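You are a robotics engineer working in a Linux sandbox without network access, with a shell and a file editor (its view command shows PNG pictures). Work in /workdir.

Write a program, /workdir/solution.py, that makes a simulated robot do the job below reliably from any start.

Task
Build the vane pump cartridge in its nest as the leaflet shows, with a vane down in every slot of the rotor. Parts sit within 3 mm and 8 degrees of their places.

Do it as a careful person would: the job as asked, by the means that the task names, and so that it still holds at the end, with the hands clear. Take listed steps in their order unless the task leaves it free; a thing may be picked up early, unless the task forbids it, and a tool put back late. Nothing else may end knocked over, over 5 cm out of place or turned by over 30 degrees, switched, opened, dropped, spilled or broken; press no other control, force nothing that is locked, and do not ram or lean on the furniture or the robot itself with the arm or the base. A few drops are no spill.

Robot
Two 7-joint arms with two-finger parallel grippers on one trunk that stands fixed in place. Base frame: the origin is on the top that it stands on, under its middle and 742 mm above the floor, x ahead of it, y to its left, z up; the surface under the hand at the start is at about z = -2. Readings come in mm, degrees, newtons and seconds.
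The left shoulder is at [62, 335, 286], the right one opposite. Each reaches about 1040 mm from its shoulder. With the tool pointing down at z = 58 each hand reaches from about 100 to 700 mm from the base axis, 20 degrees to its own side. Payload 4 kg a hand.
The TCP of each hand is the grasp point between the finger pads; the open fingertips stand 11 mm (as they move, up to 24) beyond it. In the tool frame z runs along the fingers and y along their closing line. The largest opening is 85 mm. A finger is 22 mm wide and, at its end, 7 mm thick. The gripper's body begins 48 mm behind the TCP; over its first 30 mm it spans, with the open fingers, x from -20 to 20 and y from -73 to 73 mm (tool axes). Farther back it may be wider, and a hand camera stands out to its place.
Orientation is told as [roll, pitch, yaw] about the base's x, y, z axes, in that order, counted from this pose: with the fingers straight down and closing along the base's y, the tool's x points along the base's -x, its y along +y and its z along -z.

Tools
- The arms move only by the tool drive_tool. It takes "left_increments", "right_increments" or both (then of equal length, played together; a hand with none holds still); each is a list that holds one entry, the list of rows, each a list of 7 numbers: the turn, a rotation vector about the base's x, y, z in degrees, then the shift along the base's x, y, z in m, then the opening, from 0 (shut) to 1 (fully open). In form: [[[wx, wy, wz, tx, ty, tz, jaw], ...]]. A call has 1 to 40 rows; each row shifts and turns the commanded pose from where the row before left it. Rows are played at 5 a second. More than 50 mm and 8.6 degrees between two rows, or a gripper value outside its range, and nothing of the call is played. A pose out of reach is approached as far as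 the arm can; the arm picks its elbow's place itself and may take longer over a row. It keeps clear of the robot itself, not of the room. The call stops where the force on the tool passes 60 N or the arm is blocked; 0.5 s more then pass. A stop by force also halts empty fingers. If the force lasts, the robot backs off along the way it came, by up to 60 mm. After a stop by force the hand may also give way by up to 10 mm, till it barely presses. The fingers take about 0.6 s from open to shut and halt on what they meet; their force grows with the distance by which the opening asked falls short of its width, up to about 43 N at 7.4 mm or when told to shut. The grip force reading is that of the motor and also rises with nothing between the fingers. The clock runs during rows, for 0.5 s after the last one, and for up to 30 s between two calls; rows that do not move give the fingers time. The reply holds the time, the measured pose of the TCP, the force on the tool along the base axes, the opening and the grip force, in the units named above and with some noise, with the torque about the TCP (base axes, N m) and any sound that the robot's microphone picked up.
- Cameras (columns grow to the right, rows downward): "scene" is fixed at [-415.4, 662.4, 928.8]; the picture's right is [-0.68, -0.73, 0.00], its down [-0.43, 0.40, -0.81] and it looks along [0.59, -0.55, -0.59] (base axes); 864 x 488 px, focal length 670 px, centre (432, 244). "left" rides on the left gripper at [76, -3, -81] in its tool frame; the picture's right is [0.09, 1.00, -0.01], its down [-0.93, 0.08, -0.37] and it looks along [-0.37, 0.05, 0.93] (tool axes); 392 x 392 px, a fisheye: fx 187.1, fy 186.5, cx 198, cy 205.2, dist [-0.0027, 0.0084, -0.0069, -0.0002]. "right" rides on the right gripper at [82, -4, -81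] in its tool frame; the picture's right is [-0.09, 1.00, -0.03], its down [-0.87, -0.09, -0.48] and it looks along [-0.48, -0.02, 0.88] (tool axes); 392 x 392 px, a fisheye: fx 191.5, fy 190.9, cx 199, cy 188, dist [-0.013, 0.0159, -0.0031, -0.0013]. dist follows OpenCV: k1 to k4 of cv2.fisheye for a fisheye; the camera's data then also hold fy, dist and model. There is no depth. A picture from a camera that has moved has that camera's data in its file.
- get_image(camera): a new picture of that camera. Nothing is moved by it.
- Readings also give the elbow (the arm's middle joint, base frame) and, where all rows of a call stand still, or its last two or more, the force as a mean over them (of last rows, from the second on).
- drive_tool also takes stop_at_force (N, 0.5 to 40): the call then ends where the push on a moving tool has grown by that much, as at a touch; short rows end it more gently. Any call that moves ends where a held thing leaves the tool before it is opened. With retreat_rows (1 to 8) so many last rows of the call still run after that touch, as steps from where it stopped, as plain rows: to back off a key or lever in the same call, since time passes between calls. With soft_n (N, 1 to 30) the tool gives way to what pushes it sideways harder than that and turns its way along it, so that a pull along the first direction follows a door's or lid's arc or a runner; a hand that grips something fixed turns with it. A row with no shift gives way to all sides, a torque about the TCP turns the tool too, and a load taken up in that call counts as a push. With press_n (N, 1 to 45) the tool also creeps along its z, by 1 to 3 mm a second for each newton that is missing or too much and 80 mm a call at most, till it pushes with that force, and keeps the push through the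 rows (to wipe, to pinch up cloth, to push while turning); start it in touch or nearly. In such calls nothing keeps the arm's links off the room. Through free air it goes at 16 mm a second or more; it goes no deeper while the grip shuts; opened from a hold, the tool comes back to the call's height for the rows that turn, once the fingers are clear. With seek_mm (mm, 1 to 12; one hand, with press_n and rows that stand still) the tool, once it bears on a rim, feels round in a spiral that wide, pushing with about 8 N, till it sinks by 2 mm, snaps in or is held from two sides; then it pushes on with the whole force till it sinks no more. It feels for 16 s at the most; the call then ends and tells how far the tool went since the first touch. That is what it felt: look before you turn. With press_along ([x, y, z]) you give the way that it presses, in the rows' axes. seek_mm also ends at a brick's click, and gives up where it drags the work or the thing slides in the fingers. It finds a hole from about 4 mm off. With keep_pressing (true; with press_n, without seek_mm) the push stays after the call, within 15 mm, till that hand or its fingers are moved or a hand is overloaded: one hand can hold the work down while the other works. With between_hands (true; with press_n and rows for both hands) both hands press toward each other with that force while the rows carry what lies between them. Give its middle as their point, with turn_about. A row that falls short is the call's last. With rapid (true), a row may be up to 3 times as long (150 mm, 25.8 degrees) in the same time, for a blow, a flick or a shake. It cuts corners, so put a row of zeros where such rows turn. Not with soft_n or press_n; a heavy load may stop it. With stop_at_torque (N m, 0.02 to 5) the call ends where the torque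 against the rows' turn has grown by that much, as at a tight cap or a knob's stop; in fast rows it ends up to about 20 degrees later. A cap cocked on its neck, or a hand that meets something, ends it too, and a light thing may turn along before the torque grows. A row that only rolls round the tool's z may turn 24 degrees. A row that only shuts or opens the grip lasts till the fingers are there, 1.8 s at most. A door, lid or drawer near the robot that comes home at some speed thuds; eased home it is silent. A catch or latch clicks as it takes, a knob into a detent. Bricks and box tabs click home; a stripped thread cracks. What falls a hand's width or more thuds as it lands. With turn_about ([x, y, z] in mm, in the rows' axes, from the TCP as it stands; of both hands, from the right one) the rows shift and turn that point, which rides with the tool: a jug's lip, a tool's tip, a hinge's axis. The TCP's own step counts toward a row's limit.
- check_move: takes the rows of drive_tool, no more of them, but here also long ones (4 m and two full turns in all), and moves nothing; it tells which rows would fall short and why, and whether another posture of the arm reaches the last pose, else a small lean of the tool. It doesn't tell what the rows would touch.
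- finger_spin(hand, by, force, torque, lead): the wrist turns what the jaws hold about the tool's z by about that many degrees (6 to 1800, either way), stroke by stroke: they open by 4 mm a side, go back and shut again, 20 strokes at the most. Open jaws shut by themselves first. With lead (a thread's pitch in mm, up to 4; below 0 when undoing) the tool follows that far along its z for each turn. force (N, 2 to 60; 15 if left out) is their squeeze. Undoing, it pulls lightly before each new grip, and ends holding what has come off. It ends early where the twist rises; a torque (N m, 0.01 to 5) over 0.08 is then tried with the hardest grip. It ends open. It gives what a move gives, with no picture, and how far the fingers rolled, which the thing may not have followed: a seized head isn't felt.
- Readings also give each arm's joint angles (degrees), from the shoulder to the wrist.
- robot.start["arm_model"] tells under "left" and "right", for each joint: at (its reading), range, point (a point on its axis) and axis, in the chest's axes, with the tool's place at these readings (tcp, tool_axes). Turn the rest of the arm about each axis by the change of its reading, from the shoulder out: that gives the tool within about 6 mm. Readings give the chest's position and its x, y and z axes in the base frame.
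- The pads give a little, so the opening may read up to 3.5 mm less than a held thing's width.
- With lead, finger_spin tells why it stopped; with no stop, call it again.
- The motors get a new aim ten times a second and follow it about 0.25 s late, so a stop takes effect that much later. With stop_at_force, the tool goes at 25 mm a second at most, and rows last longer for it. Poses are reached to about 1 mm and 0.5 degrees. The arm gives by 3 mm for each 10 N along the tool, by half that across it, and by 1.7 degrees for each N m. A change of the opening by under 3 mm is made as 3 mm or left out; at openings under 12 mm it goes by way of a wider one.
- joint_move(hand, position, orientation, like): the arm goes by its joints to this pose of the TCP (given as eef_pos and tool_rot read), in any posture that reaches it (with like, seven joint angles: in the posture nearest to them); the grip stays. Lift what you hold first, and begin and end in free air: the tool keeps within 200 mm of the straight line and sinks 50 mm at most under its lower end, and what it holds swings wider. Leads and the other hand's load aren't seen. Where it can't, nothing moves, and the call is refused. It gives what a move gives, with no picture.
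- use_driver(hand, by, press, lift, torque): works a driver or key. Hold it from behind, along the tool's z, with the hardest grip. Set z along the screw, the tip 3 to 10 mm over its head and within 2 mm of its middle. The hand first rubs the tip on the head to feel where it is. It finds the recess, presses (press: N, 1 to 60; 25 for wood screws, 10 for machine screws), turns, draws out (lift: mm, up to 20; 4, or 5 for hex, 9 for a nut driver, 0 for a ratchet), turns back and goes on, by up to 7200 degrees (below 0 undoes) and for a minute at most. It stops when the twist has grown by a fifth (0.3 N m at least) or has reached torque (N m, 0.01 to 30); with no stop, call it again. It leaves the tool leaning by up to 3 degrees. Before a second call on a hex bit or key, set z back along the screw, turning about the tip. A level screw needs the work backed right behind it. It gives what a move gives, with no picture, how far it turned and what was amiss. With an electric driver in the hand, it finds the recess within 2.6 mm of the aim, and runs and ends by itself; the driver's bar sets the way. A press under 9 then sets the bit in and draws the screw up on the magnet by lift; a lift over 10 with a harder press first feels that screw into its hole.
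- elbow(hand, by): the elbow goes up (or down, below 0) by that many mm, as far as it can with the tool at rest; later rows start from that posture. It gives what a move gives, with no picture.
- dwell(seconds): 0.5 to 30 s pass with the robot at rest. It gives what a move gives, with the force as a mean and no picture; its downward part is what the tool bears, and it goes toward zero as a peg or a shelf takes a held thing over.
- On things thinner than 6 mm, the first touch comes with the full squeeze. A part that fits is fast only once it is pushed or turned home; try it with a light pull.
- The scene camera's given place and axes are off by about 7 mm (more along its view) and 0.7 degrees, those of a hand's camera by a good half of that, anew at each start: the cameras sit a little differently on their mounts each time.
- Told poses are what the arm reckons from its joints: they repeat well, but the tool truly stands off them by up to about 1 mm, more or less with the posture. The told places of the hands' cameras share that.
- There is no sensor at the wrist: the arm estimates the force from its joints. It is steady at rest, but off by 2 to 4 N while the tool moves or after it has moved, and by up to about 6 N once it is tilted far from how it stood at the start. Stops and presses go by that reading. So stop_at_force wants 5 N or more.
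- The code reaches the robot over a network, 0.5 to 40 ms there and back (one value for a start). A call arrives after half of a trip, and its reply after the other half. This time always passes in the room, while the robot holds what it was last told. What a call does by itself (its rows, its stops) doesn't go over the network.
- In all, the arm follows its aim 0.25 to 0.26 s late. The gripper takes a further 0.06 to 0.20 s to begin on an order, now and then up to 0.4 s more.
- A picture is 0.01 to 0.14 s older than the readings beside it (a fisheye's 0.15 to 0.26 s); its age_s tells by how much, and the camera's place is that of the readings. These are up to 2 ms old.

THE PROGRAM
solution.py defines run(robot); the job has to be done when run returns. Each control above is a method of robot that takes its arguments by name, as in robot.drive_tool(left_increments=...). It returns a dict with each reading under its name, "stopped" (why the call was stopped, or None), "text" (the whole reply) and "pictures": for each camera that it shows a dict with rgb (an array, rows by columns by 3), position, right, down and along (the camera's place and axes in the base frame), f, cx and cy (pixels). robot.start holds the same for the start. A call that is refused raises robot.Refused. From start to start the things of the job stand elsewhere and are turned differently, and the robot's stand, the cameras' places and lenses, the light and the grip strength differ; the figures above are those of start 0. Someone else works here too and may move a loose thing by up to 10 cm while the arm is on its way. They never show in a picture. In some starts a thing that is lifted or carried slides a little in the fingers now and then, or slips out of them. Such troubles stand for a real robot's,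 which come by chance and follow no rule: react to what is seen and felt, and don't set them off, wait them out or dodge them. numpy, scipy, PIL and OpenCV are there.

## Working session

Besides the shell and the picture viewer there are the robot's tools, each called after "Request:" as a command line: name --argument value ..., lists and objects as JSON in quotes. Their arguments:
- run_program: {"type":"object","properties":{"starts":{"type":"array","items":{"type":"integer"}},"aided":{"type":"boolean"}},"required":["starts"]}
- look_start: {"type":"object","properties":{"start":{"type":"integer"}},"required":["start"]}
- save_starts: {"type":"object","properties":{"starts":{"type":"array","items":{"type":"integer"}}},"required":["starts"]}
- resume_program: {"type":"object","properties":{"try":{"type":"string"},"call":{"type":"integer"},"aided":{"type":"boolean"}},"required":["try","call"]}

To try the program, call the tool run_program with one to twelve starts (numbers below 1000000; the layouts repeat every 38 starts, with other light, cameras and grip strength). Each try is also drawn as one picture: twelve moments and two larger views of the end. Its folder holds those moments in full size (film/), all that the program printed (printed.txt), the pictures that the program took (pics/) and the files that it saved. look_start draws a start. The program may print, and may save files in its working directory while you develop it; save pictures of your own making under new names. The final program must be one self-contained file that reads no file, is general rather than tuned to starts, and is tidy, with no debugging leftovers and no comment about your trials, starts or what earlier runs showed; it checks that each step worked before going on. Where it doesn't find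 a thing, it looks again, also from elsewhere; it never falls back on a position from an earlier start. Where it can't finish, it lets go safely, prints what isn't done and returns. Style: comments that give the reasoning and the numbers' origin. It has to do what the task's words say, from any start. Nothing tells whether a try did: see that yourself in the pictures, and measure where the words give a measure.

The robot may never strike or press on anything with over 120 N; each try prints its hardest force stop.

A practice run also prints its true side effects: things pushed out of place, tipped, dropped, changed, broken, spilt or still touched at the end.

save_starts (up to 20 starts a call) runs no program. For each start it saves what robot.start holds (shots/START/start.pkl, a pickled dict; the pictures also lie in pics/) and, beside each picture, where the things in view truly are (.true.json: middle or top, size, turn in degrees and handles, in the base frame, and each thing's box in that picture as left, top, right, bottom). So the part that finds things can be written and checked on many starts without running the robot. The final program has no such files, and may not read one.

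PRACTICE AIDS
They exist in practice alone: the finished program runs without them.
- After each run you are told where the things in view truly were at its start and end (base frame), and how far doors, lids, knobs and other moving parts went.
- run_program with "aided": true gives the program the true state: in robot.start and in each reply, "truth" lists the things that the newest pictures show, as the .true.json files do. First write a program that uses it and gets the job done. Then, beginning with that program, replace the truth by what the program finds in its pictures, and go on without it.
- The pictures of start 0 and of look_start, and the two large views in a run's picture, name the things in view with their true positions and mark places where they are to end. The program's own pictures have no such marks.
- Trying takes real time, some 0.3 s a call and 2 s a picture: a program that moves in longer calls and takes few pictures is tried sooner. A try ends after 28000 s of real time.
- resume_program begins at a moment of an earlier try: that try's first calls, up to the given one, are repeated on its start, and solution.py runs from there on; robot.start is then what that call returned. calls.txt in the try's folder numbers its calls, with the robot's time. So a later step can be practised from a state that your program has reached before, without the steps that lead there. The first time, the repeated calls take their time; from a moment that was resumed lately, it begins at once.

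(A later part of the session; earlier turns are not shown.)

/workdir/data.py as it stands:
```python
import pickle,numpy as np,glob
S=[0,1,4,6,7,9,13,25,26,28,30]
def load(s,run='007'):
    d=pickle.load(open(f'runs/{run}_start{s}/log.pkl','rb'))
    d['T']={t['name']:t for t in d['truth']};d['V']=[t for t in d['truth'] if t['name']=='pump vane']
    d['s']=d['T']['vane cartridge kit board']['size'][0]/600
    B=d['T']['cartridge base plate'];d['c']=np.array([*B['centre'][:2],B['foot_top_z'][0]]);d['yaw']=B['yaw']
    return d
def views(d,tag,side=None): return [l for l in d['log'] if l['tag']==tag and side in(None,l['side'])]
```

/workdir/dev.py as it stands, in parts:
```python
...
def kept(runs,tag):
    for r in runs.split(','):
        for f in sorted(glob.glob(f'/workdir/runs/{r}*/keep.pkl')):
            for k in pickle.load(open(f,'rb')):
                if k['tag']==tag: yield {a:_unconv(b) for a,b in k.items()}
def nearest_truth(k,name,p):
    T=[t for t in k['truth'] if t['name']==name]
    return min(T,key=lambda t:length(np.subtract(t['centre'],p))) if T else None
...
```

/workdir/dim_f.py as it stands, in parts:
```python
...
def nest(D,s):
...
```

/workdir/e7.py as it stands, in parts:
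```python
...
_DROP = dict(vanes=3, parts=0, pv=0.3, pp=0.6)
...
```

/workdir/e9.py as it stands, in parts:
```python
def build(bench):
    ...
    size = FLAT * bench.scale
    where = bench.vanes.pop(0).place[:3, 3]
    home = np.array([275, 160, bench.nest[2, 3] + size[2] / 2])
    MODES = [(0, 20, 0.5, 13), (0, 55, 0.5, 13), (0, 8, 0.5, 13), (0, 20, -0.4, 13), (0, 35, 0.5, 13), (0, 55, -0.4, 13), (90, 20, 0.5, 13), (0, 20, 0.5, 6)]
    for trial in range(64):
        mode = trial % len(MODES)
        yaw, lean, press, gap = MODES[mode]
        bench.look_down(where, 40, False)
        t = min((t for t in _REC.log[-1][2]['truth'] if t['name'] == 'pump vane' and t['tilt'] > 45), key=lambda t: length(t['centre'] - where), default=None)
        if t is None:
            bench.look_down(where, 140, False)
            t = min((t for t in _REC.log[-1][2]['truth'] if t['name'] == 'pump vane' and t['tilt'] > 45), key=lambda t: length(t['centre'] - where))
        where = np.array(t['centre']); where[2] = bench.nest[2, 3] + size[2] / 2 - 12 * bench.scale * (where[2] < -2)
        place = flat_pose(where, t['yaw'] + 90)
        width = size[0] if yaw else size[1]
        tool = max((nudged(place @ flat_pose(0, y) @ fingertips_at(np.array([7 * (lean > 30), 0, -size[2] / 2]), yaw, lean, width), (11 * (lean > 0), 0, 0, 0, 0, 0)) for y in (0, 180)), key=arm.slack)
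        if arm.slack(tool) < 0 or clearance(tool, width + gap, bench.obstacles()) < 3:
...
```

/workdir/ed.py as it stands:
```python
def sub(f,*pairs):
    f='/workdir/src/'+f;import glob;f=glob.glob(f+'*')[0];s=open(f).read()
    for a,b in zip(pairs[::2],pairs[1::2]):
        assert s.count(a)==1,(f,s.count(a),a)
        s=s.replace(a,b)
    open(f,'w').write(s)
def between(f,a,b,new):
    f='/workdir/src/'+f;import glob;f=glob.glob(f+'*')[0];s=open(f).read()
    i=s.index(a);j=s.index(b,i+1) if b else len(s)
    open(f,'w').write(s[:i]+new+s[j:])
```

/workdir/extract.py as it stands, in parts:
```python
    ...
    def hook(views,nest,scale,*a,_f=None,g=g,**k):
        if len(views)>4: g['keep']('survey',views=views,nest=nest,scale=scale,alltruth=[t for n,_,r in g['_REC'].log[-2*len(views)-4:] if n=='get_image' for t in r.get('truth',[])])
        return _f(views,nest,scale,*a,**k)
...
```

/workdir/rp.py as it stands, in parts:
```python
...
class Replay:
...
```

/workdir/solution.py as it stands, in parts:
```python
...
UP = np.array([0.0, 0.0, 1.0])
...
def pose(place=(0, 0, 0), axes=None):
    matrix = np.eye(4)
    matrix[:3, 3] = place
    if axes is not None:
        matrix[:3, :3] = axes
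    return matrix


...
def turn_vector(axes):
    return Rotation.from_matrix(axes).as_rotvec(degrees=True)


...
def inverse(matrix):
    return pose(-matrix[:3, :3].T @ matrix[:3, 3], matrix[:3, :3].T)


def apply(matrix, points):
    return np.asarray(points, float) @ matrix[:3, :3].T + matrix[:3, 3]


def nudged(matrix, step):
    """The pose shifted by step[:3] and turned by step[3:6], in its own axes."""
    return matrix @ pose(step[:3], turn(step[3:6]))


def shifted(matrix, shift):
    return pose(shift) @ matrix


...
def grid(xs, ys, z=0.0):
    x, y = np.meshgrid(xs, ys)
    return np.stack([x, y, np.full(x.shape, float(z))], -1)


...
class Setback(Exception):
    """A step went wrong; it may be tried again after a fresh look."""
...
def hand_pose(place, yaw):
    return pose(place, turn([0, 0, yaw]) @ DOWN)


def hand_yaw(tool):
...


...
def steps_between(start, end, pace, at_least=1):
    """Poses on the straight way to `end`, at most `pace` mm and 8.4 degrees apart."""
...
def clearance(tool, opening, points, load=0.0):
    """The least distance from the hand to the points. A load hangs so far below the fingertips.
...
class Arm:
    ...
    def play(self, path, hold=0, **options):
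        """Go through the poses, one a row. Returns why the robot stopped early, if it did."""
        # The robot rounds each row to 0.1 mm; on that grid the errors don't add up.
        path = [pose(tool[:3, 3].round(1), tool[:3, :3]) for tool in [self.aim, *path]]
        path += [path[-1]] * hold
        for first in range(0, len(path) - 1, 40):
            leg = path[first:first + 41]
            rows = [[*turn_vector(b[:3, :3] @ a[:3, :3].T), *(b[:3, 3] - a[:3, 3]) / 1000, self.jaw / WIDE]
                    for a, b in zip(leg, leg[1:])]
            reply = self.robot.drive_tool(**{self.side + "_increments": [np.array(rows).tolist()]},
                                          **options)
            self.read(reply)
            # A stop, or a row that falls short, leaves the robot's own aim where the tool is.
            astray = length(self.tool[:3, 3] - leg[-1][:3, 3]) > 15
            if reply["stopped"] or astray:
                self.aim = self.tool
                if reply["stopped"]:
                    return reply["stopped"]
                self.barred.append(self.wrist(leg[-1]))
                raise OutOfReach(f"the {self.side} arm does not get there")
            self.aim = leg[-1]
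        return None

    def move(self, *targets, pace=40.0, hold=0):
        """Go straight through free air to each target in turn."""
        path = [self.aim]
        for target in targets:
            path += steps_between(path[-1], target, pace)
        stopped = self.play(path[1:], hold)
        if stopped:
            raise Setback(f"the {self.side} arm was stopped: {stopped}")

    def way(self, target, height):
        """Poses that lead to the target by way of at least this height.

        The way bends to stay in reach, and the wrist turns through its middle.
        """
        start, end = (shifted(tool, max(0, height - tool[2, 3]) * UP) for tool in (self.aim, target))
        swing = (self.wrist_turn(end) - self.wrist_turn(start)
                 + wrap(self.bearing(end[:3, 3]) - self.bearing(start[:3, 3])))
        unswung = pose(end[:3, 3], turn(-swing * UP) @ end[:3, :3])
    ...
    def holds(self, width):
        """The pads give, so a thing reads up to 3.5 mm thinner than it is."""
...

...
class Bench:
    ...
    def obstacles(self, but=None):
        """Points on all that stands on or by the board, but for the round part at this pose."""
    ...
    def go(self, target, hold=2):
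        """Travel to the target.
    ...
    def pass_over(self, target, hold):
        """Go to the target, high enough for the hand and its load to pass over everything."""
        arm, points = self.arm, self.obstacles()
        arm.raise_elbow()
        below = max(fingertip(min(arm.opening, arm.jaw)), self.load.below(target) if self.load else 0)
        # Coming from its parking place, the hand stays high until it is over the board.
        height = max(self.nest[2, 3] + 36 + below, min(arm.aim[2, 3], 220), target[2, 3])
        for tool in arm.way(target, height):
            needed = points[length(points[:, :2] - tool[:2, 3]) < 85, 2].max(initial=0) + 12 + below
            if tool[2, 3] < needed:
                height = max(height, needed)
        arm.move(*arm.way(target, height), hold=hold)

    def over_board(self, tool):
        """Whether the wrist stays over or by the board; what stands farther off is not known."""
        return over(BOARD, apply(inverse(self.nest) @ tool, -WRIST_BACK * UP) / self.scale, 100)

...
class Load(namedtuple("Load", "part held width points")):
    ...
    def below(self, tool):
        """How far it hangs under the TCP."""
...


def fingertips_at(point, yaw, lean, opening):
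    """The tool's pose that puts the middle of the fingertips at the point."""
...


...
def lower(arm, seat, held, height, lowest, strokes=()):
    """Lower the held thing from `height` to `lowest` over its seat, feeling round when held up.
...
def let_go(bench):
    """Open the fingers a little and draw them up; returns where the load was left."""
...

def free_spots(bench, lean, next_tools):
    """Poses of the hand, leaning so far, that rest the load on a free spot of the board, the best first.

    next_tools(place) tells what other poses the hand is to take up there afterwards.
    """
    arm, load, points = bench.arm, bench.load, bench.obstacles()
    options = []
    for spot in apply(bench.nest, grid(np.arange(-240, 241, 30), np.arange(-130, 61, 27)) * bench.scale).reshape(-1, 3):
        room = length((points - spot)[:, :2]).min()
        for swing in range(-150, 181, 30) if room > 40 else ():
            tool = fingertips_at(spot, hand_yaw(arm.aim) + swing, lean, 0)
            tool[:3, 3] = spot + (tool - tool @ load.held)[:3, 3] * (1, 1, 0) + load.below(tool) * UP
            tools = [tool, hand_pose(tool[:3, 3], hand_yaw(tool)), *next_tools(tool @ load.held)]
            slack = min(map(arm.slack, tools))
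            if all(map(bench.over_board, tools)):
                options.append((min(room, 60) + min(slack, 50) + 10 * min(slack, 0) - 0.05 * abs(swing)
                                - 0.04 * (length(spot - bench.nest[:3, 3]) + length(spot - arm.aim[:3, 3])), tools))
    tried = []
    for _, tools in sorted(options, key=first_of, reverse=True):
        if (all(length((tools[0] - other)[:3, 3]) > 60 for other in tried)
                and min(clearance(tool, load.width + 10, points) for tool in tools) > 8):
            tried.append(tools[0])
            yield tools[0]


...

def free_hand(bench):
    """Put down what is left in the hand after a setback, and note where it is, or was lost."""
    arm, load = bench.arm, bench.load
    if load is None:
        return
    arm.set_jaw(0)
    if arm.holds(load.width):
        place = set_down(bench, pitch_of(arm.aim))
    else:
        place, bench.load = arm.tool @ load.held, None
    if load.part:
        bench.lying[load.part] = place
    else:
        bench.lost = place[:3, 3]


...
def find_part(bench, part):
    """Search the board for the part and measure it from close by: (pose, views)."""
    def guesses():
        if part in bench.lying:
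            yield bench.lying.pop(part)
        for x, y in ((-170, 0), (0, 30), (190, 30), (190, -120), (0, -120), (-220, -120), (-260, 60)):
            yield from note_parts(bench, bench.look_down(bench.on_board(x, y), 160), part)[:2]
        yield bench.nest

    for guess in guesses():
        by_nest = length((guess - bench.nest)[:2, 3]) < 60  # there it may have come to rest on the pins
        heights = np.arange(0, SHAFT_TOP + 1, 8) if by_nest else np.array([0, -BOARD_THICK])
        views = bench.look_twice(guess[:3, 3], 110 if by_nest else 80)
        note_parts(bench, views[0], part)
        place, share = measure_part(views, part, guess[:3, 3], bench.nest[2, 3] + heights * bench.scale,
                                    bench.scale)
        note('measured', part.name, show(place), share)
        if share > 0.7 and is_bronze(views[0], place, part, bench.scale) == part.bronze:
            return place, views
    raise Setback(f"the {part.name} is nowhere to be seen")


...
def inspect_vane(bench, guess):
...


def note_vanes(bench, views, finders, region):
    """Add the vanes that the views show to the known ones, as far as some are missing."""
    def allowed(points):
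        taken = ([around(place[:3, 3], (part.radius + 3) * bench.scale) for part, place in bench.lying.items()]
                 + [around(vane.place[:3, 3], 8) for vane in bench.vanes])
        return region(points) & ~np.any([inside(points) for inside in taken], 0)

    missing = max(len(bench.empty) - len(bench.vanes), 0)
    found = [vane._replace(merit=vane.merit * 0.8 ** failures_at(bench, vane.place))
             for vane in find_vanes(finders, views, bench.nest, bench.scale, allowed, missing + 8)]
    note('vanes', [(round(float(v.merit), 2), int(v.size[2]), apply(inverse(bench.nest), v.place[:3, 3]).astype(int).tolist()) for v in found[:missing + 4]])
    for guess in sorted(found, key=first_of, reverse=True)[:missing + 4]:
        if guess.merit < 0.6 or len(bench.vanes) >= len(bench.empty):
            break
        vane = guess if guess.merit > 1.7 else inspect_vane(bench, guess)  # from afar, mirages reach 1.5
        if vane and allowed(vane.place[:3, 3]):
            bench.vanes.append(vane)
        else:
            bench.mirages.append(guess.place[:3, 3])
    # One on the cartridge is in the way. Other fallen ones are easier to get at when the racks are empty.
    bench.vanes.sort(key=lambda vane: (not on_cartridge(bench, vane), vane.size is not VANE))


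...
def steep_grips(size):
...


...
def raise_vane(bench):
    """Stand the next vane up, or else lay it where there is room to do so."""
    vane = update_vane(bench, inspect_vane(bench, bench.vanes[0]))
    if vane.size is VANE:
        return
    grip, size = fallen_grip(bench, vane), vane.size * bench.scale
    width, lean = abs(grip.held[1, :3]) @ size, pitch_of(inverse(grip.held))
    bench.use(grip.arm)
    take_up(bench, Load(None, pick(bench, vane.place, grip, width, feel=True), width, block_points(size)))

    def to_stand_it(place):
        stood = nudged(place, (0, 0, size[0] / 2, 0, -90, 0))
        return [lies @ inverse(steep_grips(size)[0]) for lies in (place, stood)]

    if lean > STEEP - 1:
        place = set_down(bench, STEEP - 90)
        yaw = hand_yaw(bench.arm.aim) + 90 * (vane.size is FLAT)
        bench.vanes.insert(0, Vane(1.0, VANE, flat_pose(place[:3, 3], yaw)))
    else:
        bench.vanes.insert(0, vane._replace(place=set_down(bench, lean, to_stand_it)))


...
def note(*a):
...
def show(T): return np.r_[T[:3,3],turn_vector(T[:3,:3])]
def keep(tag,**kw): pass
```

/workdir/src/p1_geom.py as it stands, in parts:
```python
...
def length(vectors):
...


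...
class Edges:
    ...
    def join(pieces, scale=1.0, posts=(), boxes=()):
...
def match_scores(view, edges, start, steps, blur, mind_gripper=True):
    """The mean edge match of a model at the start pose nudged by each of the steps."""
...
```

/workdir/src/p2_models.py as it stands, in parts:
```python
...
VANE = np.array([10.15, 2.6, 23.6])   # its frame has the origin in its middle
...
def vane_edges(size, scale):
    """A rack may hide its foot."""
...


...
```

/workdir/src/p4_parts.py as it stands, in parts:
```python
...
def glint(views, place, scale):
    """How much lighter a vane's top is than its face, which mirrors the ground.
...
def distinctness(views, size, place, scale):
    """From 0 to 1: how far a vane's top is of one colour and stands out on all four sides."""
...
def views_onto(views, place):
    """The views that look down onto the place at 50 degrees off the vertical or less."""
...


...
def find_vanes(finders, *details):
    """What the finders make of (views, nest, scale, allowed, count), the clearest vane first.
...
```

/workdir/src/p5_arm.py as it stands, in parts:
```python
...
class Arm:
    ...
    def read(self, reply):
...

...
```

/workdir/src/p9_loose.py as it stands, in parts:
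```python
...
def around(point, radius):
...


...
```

```bash
cd /workdir && python - <<'EOF'
import pickle,numpy as np,glob,re
np.set_printoptions(suppress=True,precision=1,linewidth=200)
for f in sorted(glob.glob('runs/0[12][0-9]_start*/rec.pkl')):
    if f.split('/')[1][:3] in ('020','021','022'): continue
    try: d=pickle.load(open(f,'rb'))
    except Exception: continue
    try: notes=open(f.replace('rec.pkl','notes.txt')).read().split('\n')
    except: continue
    picks=[(int(l[1:l.index(']')]),l.split()[2]) for l in notes if '] picked' in l]
    grips=[(int(l[1:l.index(']')]),l.split('lean')[1].split()[0]) for l in notes if '] grip' in l and 'lean' in l]
    out=[]
    for i,(n,k,r) in enumerate(d['log']):
        if 'left the tool' in (r.get('stopped') or ''):
            side='left' if 'left_increments' in k else 'right'
            p=[x for x in picks if x[0]<=i+1]
            g=[x for x in grips if x[0]<=i+1]
            rows=k[side+'_increments'][0]
            out.append(f"   call {i+1} pick#{len(p)} w={p[-1][1]} lean={g[-1][1] if g else None} since={i+1-p[-1][0]} {r['stopped'][11:18]}/{len(rows)} z={r[side+'_eef_pos'][2]} open={r[side+'_opening']} jaw={rows[0][6]:.2f} dt={r['time']-d['log'][p[-1][0]-1][2]['time']:.1f}")
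    print(f.split('/')[1],len(picks),'picks',sum(8<float(p[1])<12 for p in picks),'flat');print('\n'.join(out)) if out else None
EOF
```

```text
010_start0 2 picks 0 flat
011_start0 7 picks 0 flat
012_start0 11 picks 0 flat
013_start39 10 picks 0 flat
013_start44 11 picks 0 flat
013_start45 11 picks 0 flat
013_start47 12 picks 0 flat
013_start51 10 picks 0 flat
013_start63 11 picks 0 flat
013_start64 11 picks 0 flat
013_start66 11 picks 0 flat
014_start90 12 picks 0 flat
   call 324 pick#10 w=2.5 lean=0.0 since=1 row 2 (/2 z=58.2 open=0.0 jaw=0.00 dt=1.2
014_start91 4 picks 0 flat
016_start100 9 picks 0 flat
016_start114 10 picks 0 flat
016_start117 10 picks 0 flat
016_start120 10 picks 0 flat
   call 225 pick#7 w=2.9 lean=0.0 since=2 row 4 (/12 z=124.6 open=0.0 jaw=0.00 dt=2.1
016_start123 10 picks 0 flat
016_start93 10 picks 0 flat
   call 164 pick#4 w=2.3 lean=10.0 since=2 row 4 (/9 z=114.0 open=0.0 jaw=0.00 dt=2.2
017_start116 23 picks 0 flat
   call 142 pick#3 w=2.5 lean=0.0 since=3 row 6 (/11 z=114.5 open=0.0 jaw=0.00 dt=2.5
017_start118 6 picks 0 flat
017_start130 11 picks 0 flat
   call 207 pick#5 w=2.4 lean=0.0 since=2 row 11 /19 z=85.6 open=0.0 jaw=0.00 dt=3.5
017_start131 13 picks 0 flat
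017_start133 19 picks 0 flat
   call 40 pick#1 w=41.5 lean=0.0 since=3 row 6 (/10 z=113.6 open=11.5 jaw=0.00 dt=2.4
   call 63 pick#2 w=41.5 lean=0.0 since=3 row 6 (/20 z=113.5 open=0.0 jaw=0.00 dt=2.4
   call 289 pick#9 w=2.9 lean=0.0 since=3 row 4 (/21 z=124.7 open=0.0 jaw=0.00 dt=2.0
   call 461 pick#14 w=24.7 lean=0.0 since=5 row 1 (/1 z=42.2 open=0.0 jaw=0.00 dt=7.3
017_start139 12 picks 3 flat
018_start130 0 picks 0 flat
019_start130 5 picks 3 flat
023_start118 19 picks 4 flat
024_start116 37 picks 25 flat
   call 158 pick#4 w=9.5 lean=12.0 since=2 row 18 /23 z=100.6 open=0.0 jaw=0.00 dt=5.2
   call 470 pick#16 w=9.5 lean=12.0 since=3 row 5 (/11 z=57.8 open=0.0 jaw=0.00 dt=12.2
   call 517 pick#17 w=9.5 lean=12.0 since=2 row 12 /27 z=101.9 open=0.0 jaw=0.00 dt=4.1
   call 588 pick#19 w=9.5 lean=12.0 since=2 row 6 (/7 z=85.2 open=0.0 jaw=0.00 dt=2.7
   call 616 pick#20 w=22.0 lean=12.0 since=1 row 2 (/2 z=48.3 open=0.0 jaw=0.00 dt=1.0
   call 895 pick#28 w=9.5 lean=12.0 since=2 row 15 /26 z=71.8 open=0.0 jaw=0.00 dt=4.4
024_start130 28 picks 8 flat
   call 106 pick#2 w=54.0 lean=0.0 since=2 row 7 (/19 z=95.6 open=0.0 jaw=0.00 dt=2.8
   call 184 pick#4 w=2.4 lean=10.0 since=2 row 4 (/12 z=106.5 open=0.0 jaw=0.00 dt=2.2
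   call 208 pick#5 w=2.4 lean=10.0 since=4 row 4 (/5 z=103.6 open=0.0 jaw=0.00 dt=4.7
   call 706 pick#18 w=9.7 lean=55.0 since=10 row 4 (/6 z=50.0 open=0.0 jaw=0.00 dt=12.9
024_start131 24 picks 4 flat
   call 303 pick#9 w=2.4 lean=0.0 since=2 row 1 (/12 z=73.5 open=0.0 jaw=0.00 dt=1.6
   call 325 pick#10 w=2.4 lean=10.0 since=2 row 4 (/20 z=115.4 open=0.0 jaw=0.00 dt=2.3
   call 469 pick#15 w=2.4 lean=10.0 since=1 row 2 (/2 z=64.5 open=0.0 jaw=0.00 dt=1.1
024_start133 25 picks 5 flat
   call 39 pick#1 w=41.5 lean=0.0 since=2 row 5 (/10 z=114.2 open=0.0 jaw=0.00 dt=2.4
   call 60 pick#2 w=41.5 lean=0.0 since=1 row 2 (/2 z=59.2 open=0.0 jaw=0.00 dt=1.6
   call 344 pick#12 w=2.9 lean=0.0 since=2 row 20 /20 z=124.9 open=0.0 jaw=0.00 dt=5.1
   call 511 pick#17 w=2.9 lean=0.0 since=2 row 13 /24 z=124.2 open=0.0 jaw=0.00 dt=4.0
024_start139 20 picks 6 flat
```

```bash
cd /workdir && python - <<'EOF'
import glob,re,numpy as np
T=[];F=[]
for f in sorted(glob.glob('runs/0[12][0-9]_start*/notes.txt')):
    if f.split('/')[1][:3] not in ('016','017','019','023','024'): continue
    L=[l for l in open(f).read().split('\n') if re.search(r'\] (vane stand|picked|SETBACK)',l)]
    for a,b in zip(L,L[1:]):
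        m=re.search(r'vane stand \[\(([\d.]+), 23, (\[.*?\])',a)
        if m:
            v=(float(m[1]),f.split('/')[1],a[:6],m[2])
            (T if re.search(r'picked [23]\.',b) else F).append(v+(b[:50],))
print(len(T));[print(t) for t in sorted(T)[:14]]
print(len(F));[print(t) for t in sorted(F,reverse=True) if 0.9<t[0]<2.2]
EOF
```

```text
92
(1.12, '017_start116', '[337] ', '[200.3, -101.7, 21.6, 0.1, 3.2, -5.9]', '[340] picked 2.5 2.47 [-0.02  0.47  0.19] [-0.3  0')
(1.23, '017_start131', '[209] ', '[750.7, 137.9, 22.3, 2.6, 4.4, -179.7]', '[213] picked 2.4 2.42 [ 0.57 -0.34  0.86] [ 0.4 -1')
(1.59, '024_start131', '[342] ', '[674.1, 172.5, 19.8, 2.6, -10.3, -176.1]', '[345] picked 2.4 2.42 [ 0.12 -1.44  0.48] [ 1.1  2')
(1.85, '024_start116', '[332] ', '[193.2, -186.7, 21.1, -1.5, -4.6, -6.9]', '[335] picked 2.5 2.48 [-0.12 -0.01  0.03] [-2.3 -3')
(1.93, '024_start130', '[277] ', '[213.0, -111.9, 14.7, 0.6, -1.2, 0.7]', '[280] picked 2.4 2.42 [0.01 0.2  0.39] [ 0.3 -0.9 ')
(2.0, '024_start133', '[215] ', '[254.1, -136.0, 23.8, 5.4, 1.3, 2.8]', '[218] picked 2.9 2.74 [-0.19  0.3   0.77] [ 2.5 -1')
(2.03, '024_start139', '[237] ', '[281.7, -227.9, 14.9, 0.2, 2.5, -6.3]', '[240] picked 2.4 2.52 [0.07 0.38 0.48] [-0.1  1.3 ')
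(2.04, '017_start116', '[242] ', '[191.2, -185.3, 20.2, -1.8, 0.4, 13.4]', '[245] picked 2.5 2.47 [-0.34  0.25 -0.08] [-2.1 -0')
(2.05, '023_start118', '[187] ', '[236.7, -170.1, 22.1, 4.3, 2.8, -6.8]', '[190] picked 2.8 2.64 [0.3  0.77 0.34] [1.6 0.4 0.')
(2.05, '023_start118', '[304] ', '[319.2, -261.9, 22.2, -1.4, -2.3, -2.3]', '[307] picked 2.8 2.64 [-0.    0.76  0.44] [1.2 0.2')
(2.06, '024_start116', '[310] ', '[272.3, -150.1, 21.9, 0.6, -0.9, -11.7]', '[313] picked 2.5 2.48 [ 0.5   0.23 -0.41] [-2.5  0')
(2.07, '017_start133', '[226] ', '[254.0, -135.9, 24.0, 6.2, 0.9, 1.3]', '[229] picked 2.9 2.74 [-0.6   0.6   0.19] [ 1.8 -2')
(2.1, '024_start139', '[285] ', '[342.6, -112.8, 14.8, -5.9, 1.1, 0.9]', '[288] picked 2.4 2.52 [-0.41 -1.01  0.6 ] [1.4 2.7')
(2.12, '024_start116', '[198] ', '[189.2, -228.6, 21.9, 4.2, -2.9, -12.3]', '[201] picked 2.5 2.48 [-0.74  0.51 -0.16] [-2.5 -1')
24
(2.15, '023_start118', '[133] ', '[318.7, -261.7, 22.1, -0.4, -1.2, 6.0]', '[139] vane stand [(2.61, 23, [213.0, -258.2, 21.6,')
(1.41, '024_start130', '[173] ', '[225.7, -238.3, 13.5, 4.5, -1.9, 8.9]', '[179] vane stand [(2.8, 23, [201.1, -200.2, 14.1, ')
(1.4, '017_start133', '[277] ', '[338.5, -179.7, 21.7, 9.1, 2.7, -9.5]', '[283] vane stand [(2.32, 23, [339.5, -180.1, 24.0,')
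(1.28, '017_start118', '[200] ', '[158.5, -53.4, 21.3, 9.3, -13.5, -88.5]', '[203] picked 0.0 2.64 [-0.29 -0.03  0.39] [0.2 1.2')
(1.23, '017_start118', '[221] ', '[158.9, -29.5, 22.7, 6.2, -5.4, -88.5]', '[224] picked 0.0 2.64 [0.08 0.   0.09] [-0.3  0.5 ')
(1.19, '024_start130', '[573] ', '[310.2, -247.3, 12.6, -1.5, 0.0, 6.7]', '[581] vane stand [(0.62, 23, [312.1, -233.2, 16.1,')
(1.1, '024_start130', '[597] ', '[238.8, -252.8, 13.9, -0.7, -3.2, 5.8]', '[605] vane stand [(0.69, 23, [247.3, -253.0, 16.2,')
(1.1, '024_start130', '[533] ', '[239.7, -255.6, 12.5, 0.5, 2.8, 5.0]', '[541] vane stand [(0.82, 23, [245.7, -252.8, 15.6,')
(0.99, '024_start130', '[621] ', '[302.7, -245.6, 16.3, 3.4, 0.5, 7.3]', '[629] vane stand [(0.88, 23, [239.7, -249.3, 13.7,')
(0.97, '024_start130', '[565] ', '[237.8, -255.8, 14.7, -1.8, 0.2, 5.0]', '[573] vane stand [(1.19, 23, [310.2, -247.3, 12.6,')
```

```bash
cd /workdir && cat extract.py rp.py ed.py; ls runs/*/keep.pkl | wc -l
```

```text
"""python extract.py 013 : replay each try with its own solution.py, store keep() records in keep.pkl"""
import sys,glob,pickle,numpy as np
from rp import *
def conv(x,log):
    if isinstance(x,list): return [conv(y,log) for y in x]
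    if type(x).__name__=='View':
        return dict(isview=1,rgb=x.rgb.astype(np.uint8),focal=x.focal,centre=x.centre,dist=x.dist,told=x.told,opening=x.opening,told_mount=x.arm.told_mount,mount=x.arm.mount,side=x.arm.side)
    if type(x).__name__=='Part': return x.name
    return x
for f in sorted(x[:-8] for x in glob.glob(f'runs/{sys.argv[1]}*/rec.pkl')):
    g={};exec(compile(open(f+'/solution.py').read(),'sol','exec'),g)
    R=g['_REC']=Replay(f)
    def hook(views,nest,scale,*a,_f=None,g=g,**k):
        if len(views)>4: g['keep']('survey',views=views,nest=nest,scale=scale,alltruth=[t for n,_,r in g['_REC'].log[-2*len(views)-4:] if n=='get_image' for t in r.get('truth',[])])
        return _f(views,nest,scale,*a,**k)
    if sys.argv[1]<'014': g['spot_vanes']=hook
    try: g['_run'](R)
    except BaseException as e: print(f,repr(e))
    out=[]
    for k in g['_KEEP']:
        k={a:conv(b,R.log) for a,b in k.items()}
        k['truth']=next((r.get('truth') for n,_,r in R.all[:k['call']][::-1] if n=='get_image'),None);k['run']=f[5:].replace('_start','/');out.append(k)
    pickle.dump(out,open(f+'/keep.pkl','wb'))
"""replay helpers: run a solution file against a recorded try"""
import pickle,numpy as np,glob,sys
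class Diverged(BaseException): pass
class Replay:
    class Refused(Exception): pass
    def __init__(s,folder,strict=False):
        d=pickle.load(open(folder+'/rec.pkl','rb'));s.start=d['start'];s.all=d['log'];s.log=[];s.strict=strict
    def __getattr__(s,name):
        def call(**kw):
            if len(s.log)>=len(s.all): raise Diverged('end')
            n,k,r=s.all[len(s.log)]
            if n!=name: raise Diverged(f'call {len(s.log)} {n} vs {name}')
            s.log.append((n,k,r))
            if 'refused' in r: raise s.Refused(r['refused'])
            return r
        return call
def pics(folder):
    d=pickle.load(open(folder+'/rec.pkl','rb'))
    return [(i+1,k['camera'],r['pictures'][k['camera']]) for i,(n,k,r) in enumerate(d['log']) if n=='get_image']
def sub(f,*pairs):
    f='/workdir/src/'+f;import glob;f=glob.glob(f+'*')[0];s=open(f).read()
    for a,b in zip(pairs[::2],pairs[1::2]):
        assert s.count(a)==1,(f,s.count(a),a)
        s=s.replace(a,b)
    open(f,'w').write(s)
def between(f,a,b,new):
    f='/workdir/src/'+f;import glob;f=glob.glob(f+'*')[0];s=open(f).read()
    i=s.index(a);j=s.index(b,i+1) if b else len(s)
    open(f,'w').write(s[:i]+new+s[j:])
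21
```

```bash
cd /workdir && cat > hook.py <<'EOF'
"""python hook.py 024 : replay, and store the arguments of vane_at / note_vanes in keep.pkl"""
import sys,glob,pickle,numpy as np
from rp import *
for f in sorted(x[:-8] for x in glob.glob(f'runs/{sys.argv[1]}*/rec.pkl')):
    g={};exec(compile(open(f+'/solution.py').read(),'sol','exec'),g)
    R=g['_REC']=Replay(f);g['note']=lambda *a:None;out=[]
    vi=g['View'].__init__
    def vinit(s,picture,arm=None,vi=vi): vi(s,picture,arm);s.pic=picture
    g['View'].__init__=vinit
    conv=lambda x:dict(isview=1,rgb=x.pic['rgb'],focal=x.focal,centre=x.centre,dist=x.dist,told=x.told,opening=x.opening,told_mount=x.arm.told_mount,mount=x.arm.mount,side=x.arm.side)
    def wrap(name):
        fn=g[name]
        def w(bench,views,*a):
            tr=[t for n,_,r in R.log[-3*len(views):] if n=='get_image' for t in r.get('truth',[])]
            out.append(dict(tag=name,call=len(R.log),views=[conv(v) for v in views],nest=bench.nest,scale=bench.scale,truth=tr,run=f[5:].replace('_start','/'),
                 guess=(a[0].merit,a[0].size[2],a[0].place) if name=='vane_at' else None,known=[v.place for v in bench.vanes]))
            return fn(bench,views,*a)
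        g[name]=w
    wrap('vane_at');wrap('note_vanes')
    try: g['_run'](R)
    except BaseException as e: print(f,repr(e))
    print(f,len(R.log),len(R.all),len(out))
    pickle.dump(out,open(f+'/keep.pkl','wb'))
EOF
export OMP_NUM_THREADS=1; (timeout 560 python hook.py 024_start130 & timeout 560 sh -c 'python hook.py 024_start131; python hook.py 024_start133; python hook.py 024_start139; python hook.py 023_start118'; wait)
```

```text
Setback: the cam ring is no longer where it was.
Setback: TEST DROP.
Setback: TEST DROP.
Setback: the left arm does not get there.
Setback: TEST DROP.
Setback: the left arm was stopped: stopped in row 4 (left hand): the held thing left the tool; the commanded pose is now the measured one.
Setback: the right arm was stopped: stopped in row 2 (right hand): the held thing left the tool; the commanded pose is now the measured one.
The cartridge is built.
runs/024_start131 780 780 28
Setback: the right arm was stopped: stopped in row 5 (right hand): the held thing left the tool; the commanded pose is now the measured one.
Setback: the right arm was stopped: stopped in row 2 (right hand): the held thing left the tool; the commanded pose is now the measured one.
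Setback: TEST DROP.
Setback: the left arm was stopped: stopped in row 20 (left hand): the held thing left the tool; the commanded pose is now the measured one.
Setback: TEST DROP.
Setback: the left arm was stopped: stopped in row 13 (left hand): the held thing left the tool; the commanded pose is now the measured one.
Setback: TEST DROP.
The cartridge is built.
runs/024_start133 775 775 29
Setback: TEST DROP.
Setback: TEST DROP.
Setback: TEST DROP.
The cartridge is built.
runs/024_start139 614 614 21
Setback: TEST DROP.
Setback: TEST DROP.
Setback: TEST DROP.
The cartridge is built.
runs/023_start118 617 617 21
Setback: the rotor is no longer where it was.
Setback: the right arm was stopped: stopped in row 7 (right hand): the held thing left the tool; the commanded pose is now the measured one.
Setback: the left arm was stopped: stopped in row 4 (left hand): the held thing left the tool; the commanded pose is now the measured one.
Setback: the left arm was stopped: stopped in row 4 (left hand): the held thing left the tool; the commanded pose is now the measured one.
Setback: TEST DROP.
Setback: TEST DROP.
Setback: TEST DROP.
Setback: the fingers did not close on it.
Setback: no vane is there.
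Setback: no vane is there.
Setback: no vane is there.
Setback: no vane is there.
Setback: no vane is there.
Setback: no loose vane is to be seen.
The cartridge is built.
runs/024_start130 1298 1298 61
```

```bash
cd /workdir && cat > t_m1.py <<'EOF'
from dev import *
T=[];F=[]
import itertools
for k in itertools.chain(kept('013,014,016,017','vane'),kept('023,024','vane_at')):
    g=k['guess'];place=g[2] if isinstance(g,tuple) else g
    if isinstance(g,tuple) and g[1]<20: continue
    f=find_vanes((standing_vanes,),k['views'],k['nest'],k['scale'],around(place[:3,3],14),2)
    if not f: continue
    v=f[0];near=views_onto(k['views'],v.place)
    t=nearest_truth(k,'pump vane',v.place[:3,3]);true=t is not None and length(np.subtract(t['centre'],v.place[:3,3]))<5
    sc=np.mean([match_scores(w,vane_edges(VANE,k['scale']),v.place,np.zeros((1,6)),0.5)[0] for w in near])
    (T if true else F).append((round(v.merit,2),round(sc,2),round(distinctness(near,VANE,v.place,k['scale']),2),round(glint(near,v.place,k['scale']),2),k['run'],k['call']))
print(len(T));[print(*t) for t in sorted(T)[:14]]
print('by score');[print(*t) for t in sorted(T,key=lambda t:t[1]*t[2])[:10]]
print(len(F));[print(*t) for t in sorted(F,reverse=True)[:25]]
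EOF
timeout 560 python t_m1.py
```

```text
188
1.15 0.28 0 0.0 013/64 247
1.24 0.27 0.36 0.08 013/47 202
1.4 0.27 0 0.18 016/120 301
1.41 0.39 0 0.05 024/130 173
1.46 0.3 0 0.35 013/64 166
1.49 0.34 0 0.05 016/114 232
1.5 0.33 0 0.09 013/39 317
1.53 0.26 0.32 0.1 013/47 227
1.59 0.28 0.46 0.18 016/120 139
1.59 0.36 0 -0.03 024/131 342
1.61 0.33 0.86 0.11 013/47 152
1.63 0.32 0.56 0.23 016/120 220
1.66 0.3 0.77 0.12 013/47 265
1.68 0.3 0.84 0.14 013/47 290
by score
2.0 0.34 0 0.18 013/39 207
2.33 0.4 0 0.24 013/39 233
2.03 0.34 0 0.22 013/39 259
2.23 0.37 0 0.23 013/39 285
1.5 0.33 0 0.09 013/39 317
2.45 0.43 0 0.34 013/44 119
2.54 0.43 0 0.32 013/44 145
2.57 0.42 0 0.42 013/44 156
2.58 0.43 0 0.34 013/44 182
2.35 0.4 0 0.32 013/44 208
21
1.87 0.35 0 0.26 016/100 143
1.65 0.3 0 0.25 016/100 131
1.19 0.26 0 0.02 024/130 573
1.1 0.26 0 0.01 024/130 597
1.1 0.24 0 -0.01 024/130 533
0.99 0.31 0 -0.01 024/130 621
0.97 0.26 0 0.01 024/130 565
0.9 0.32 0 0.05 024/130 637
0.88 0.32 0 -0.08 024/130 629
0.88 0.24 0 0.0 024/130 517
0.82 0.22 0 0.01 024/130 541
0.79 0.26 0 0.01 024/130 557
0.75 0.2 0 -0.01 013/44 344
0.71 0.31 0 -0.02 013/39 311
0.69 0.19 0 0.01 024/130 605
0.68 0.2 0 -0.01 013/44 325
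0.66 0.28 0 -0.0 013/44 331
0.63 0.18 0 -0.02 013/47 252
0.62 0.19 0 0.01 024/130 581
0.6 0.31 0 -0.12 024/130 645
0.22 0.23 0 -0.23 013/44 350
```

```bash
cd /workdir && cp -r src src_024 && python - <<'EOF'
from ed import *
sub('p5','''            astray = length(self.tool[:3, 3] - leg[-1][:3, 3]) > 15
            if reply["stopped"] or astray:''','''            short = "out of reach" in reply["text"] or length((self.tool - leg[-1])[:3, 3]) > 15
            if reply["stopped"] or short:''',
'''        if stopped:
            raise Setback(f"the {self.side} arm was stopped: {stopped}")
''','''        if stopped:
            raise Setback(f"the {self.side} arm was stopped: {stopped}")

    def settle(self):
        """At rest in free air the tool is at its aim, unless stops have upset the count of the steps."""
        target, off = self.aim, inverse(self.aim) @ self.tool
        if length(off[:3, 3]) > 1.6 or length(turn_vector(off[:3, :3])) > 1.2:
            note('settle', show(off))
            self.aim = self.tool
            self.move(target, hold=2)
''')
sub('p6','''        arm.move(*arm.way(target, height), hold=hold)
''','''        arm.move(*arm.way(target, height), hold=hold)
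        if hold:
            arm.settle()
''')
between('p7','def free_spots','def free_hand','''def free_spots(bench, lean, next_grips):
    """Poses of the hand, leaning so far, that rest the load on a free spot of the board, the best first.

    If there are next_grips, poses of the load in the hand, one of them is to be possible there.
    """
    def slack(tool, arms=bench.arms):
        upright = hand_pose(tool[:3, 3], hand_yaw(tool))
        return max(min(arm.slack(tool), arm.slack(upright)) for arm in arms) if bench.over_board(tool) else 0

    aim, load = bench.arm.aim, bench.load
    points = np.vstack([bench.obstacles(), *bench.mirages])
    spots = grid(np.arange(-240, 241, 30), np.arange(-130, 61, 27)).reshape(-1, 3)
    options = []
    for spot in apply(bench.nest, spots * bench.scale):
        room = length((points - spot)[:, :2]).min()
        for swing in range(-180, 180, 30) if room > 35 else ():
            tool = fingertips_at(spot, hand_yaw(aim) + swing, lean, 0)
            tool[:3, 3] = spot + (tool - tool @ load.held)[:3, 3] * (1, 1, 0) + load.below(tool) * UP
            if (now := slack(tool, [bench.arm])) > 5:
                merit = min(room, 60) - 0.05 * abs(swing) - 0.04 * length(spot - [bench.nest[:3, 3], aim[:3, 3]]).sum()
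                for again in [tool @ load.held @ inverse(held) for held in next_grips] or [tool]:
                    if (then := slack(again)) > 10:
                        options.append((merit + min(now, then, 50), tool, again))
    tried = []
    for _, tool, again in sorted(options, key=first_of, reverse=True):
        if (all(length((tool - other)[:3, 3]) > 60 for other in tried)
                and min(clearance(each, load.width + 10, points) for each in (tool, again)) > 8):
            tried.append(tool)
            yield tool


def set_down(bench, lean, next_grips=()):
    """Rest the load on the board, by feel, and let go of it; returns its pose."""
    arm = bench.arm
    tools = itertools.chain(free_spots(bench, lean, next_grips), free_spots(bench, lean, ()))
    for tool in itertools.islice(tools, 3):
        bench.go(shifted(tool, 30 * UP), hold=0)
        if not arm.play(steps_between(arm.aim, shifted(tool, 9 * UP), 4), stop_at_force=10):
            lower(arm, pose(), inverse(tool), 7, -6)
            break
        if not arm.holds(bench.load.width):
            raise Setback("it slipped from the fingers")
    return let_go(bench)


''')
sub('p9','''
    def to_stand_it(place):
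        stood = nudged(place, (0, 0, size[0] / 2, 0, -90, 0))
        return [lies @ inverse(steep_grips(size)[0]) for lies in (place, stood)]

''','','set_down(bench, lean, to_stand_it)','set_down(bench, lean, steep_grips(size))')
between('p9','    for guess in sorted(found, key=first_of','    # One on the cartridge','''    sure = []
    for guess in sorted(found, key=first_of, reverse=True)[:missing + 4]:
        # Chance matches, mostly at the racks' ends, reach 1.8 from afar and 1.3 from close by.
        if guess.merit < 0.6 or sum(vane.merit > 1.35 for vane in sure) >= missing:
            break
        vane = guess if guess.merit > 1.9 else inspect_vane(bench, guess)
        if vane and allowed(vane.place[:3, 3]):
            sure.append(vane)
        else:
            bench.mirages.append(guess.place[:3, 3])
    bench.vanes += sorted(sure, key=first_of, reverse=True)[:missing]
''')
sub('p9','for vane in bench.vanes])\n        return region','for vane in bench.vanes + sure])\n        return region',
'    missing = max(len(bench.empty) - len(bench.vanes), 0)\n','    missing, sure = max(len(bench.empty) - len(bench.vanes), 0), []\n',
'    sure = []\n    for guess','    for guess')
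EOF
python - <<'EOF'
# aim-vs-tool statistics at rest
import pickle,numpy as np,glob
import sys;sys.path.insert(0,'/workdir')
from rp import *
f='runs/024_start139'
g={};exec(compile(open(f+'/solution.py').read(),'sol','exec'),g)
R=g['_REC']=Replay(f);g['note']=lambda *a:None;E=[]
pl=g['Arm'].play
def play(s,path,hold=0,**k):
    r=pl(s,path,hold,**k)
    if hold>=2:
        o=g['inverse'](s.aim)@s.tool;E.append((g['length'](o[:3,3]),g['length'](g['turn_vector'](o[:3,:3]))))
    return r
g['Arm'].play=play
g['_run'](R);print(np.percentile(E,[50,90,97,99,100],axis=0).round(2))
EOF
```

```text
Setback: TEST DROP.
Setback: TEST DROP.
Setback: TEST DROP.
The cartridge is built.
[[0.6  0.3 ]
 [1.04 0.48]
 [1.27 0.6 ]
 [1.45 0.66]
 [1.61 0.71]]
```

```bash
cd /workdir && python - <<'EOF'
from ed import *
sub('p5','> 1.6 or length(turn_vector(off[:3, :3])) > 1.2','> 2.2 or length(turn_vector(off[:3, :3])) > 1.5')
EOF
cat > e8.py <<'EOF'

_DROP.update(vanes=0, parts=6, pp=0.67)
STEPS = [s for s in STEPS if 'vane' not in s[0]]
ATTEMPTS = 7
EOF
cat src/p*.py e7.py e8.py rec.py > solution.py && python -c "import runpy;runpy.run_path('solution.py')"
```

```text
(no output)
```

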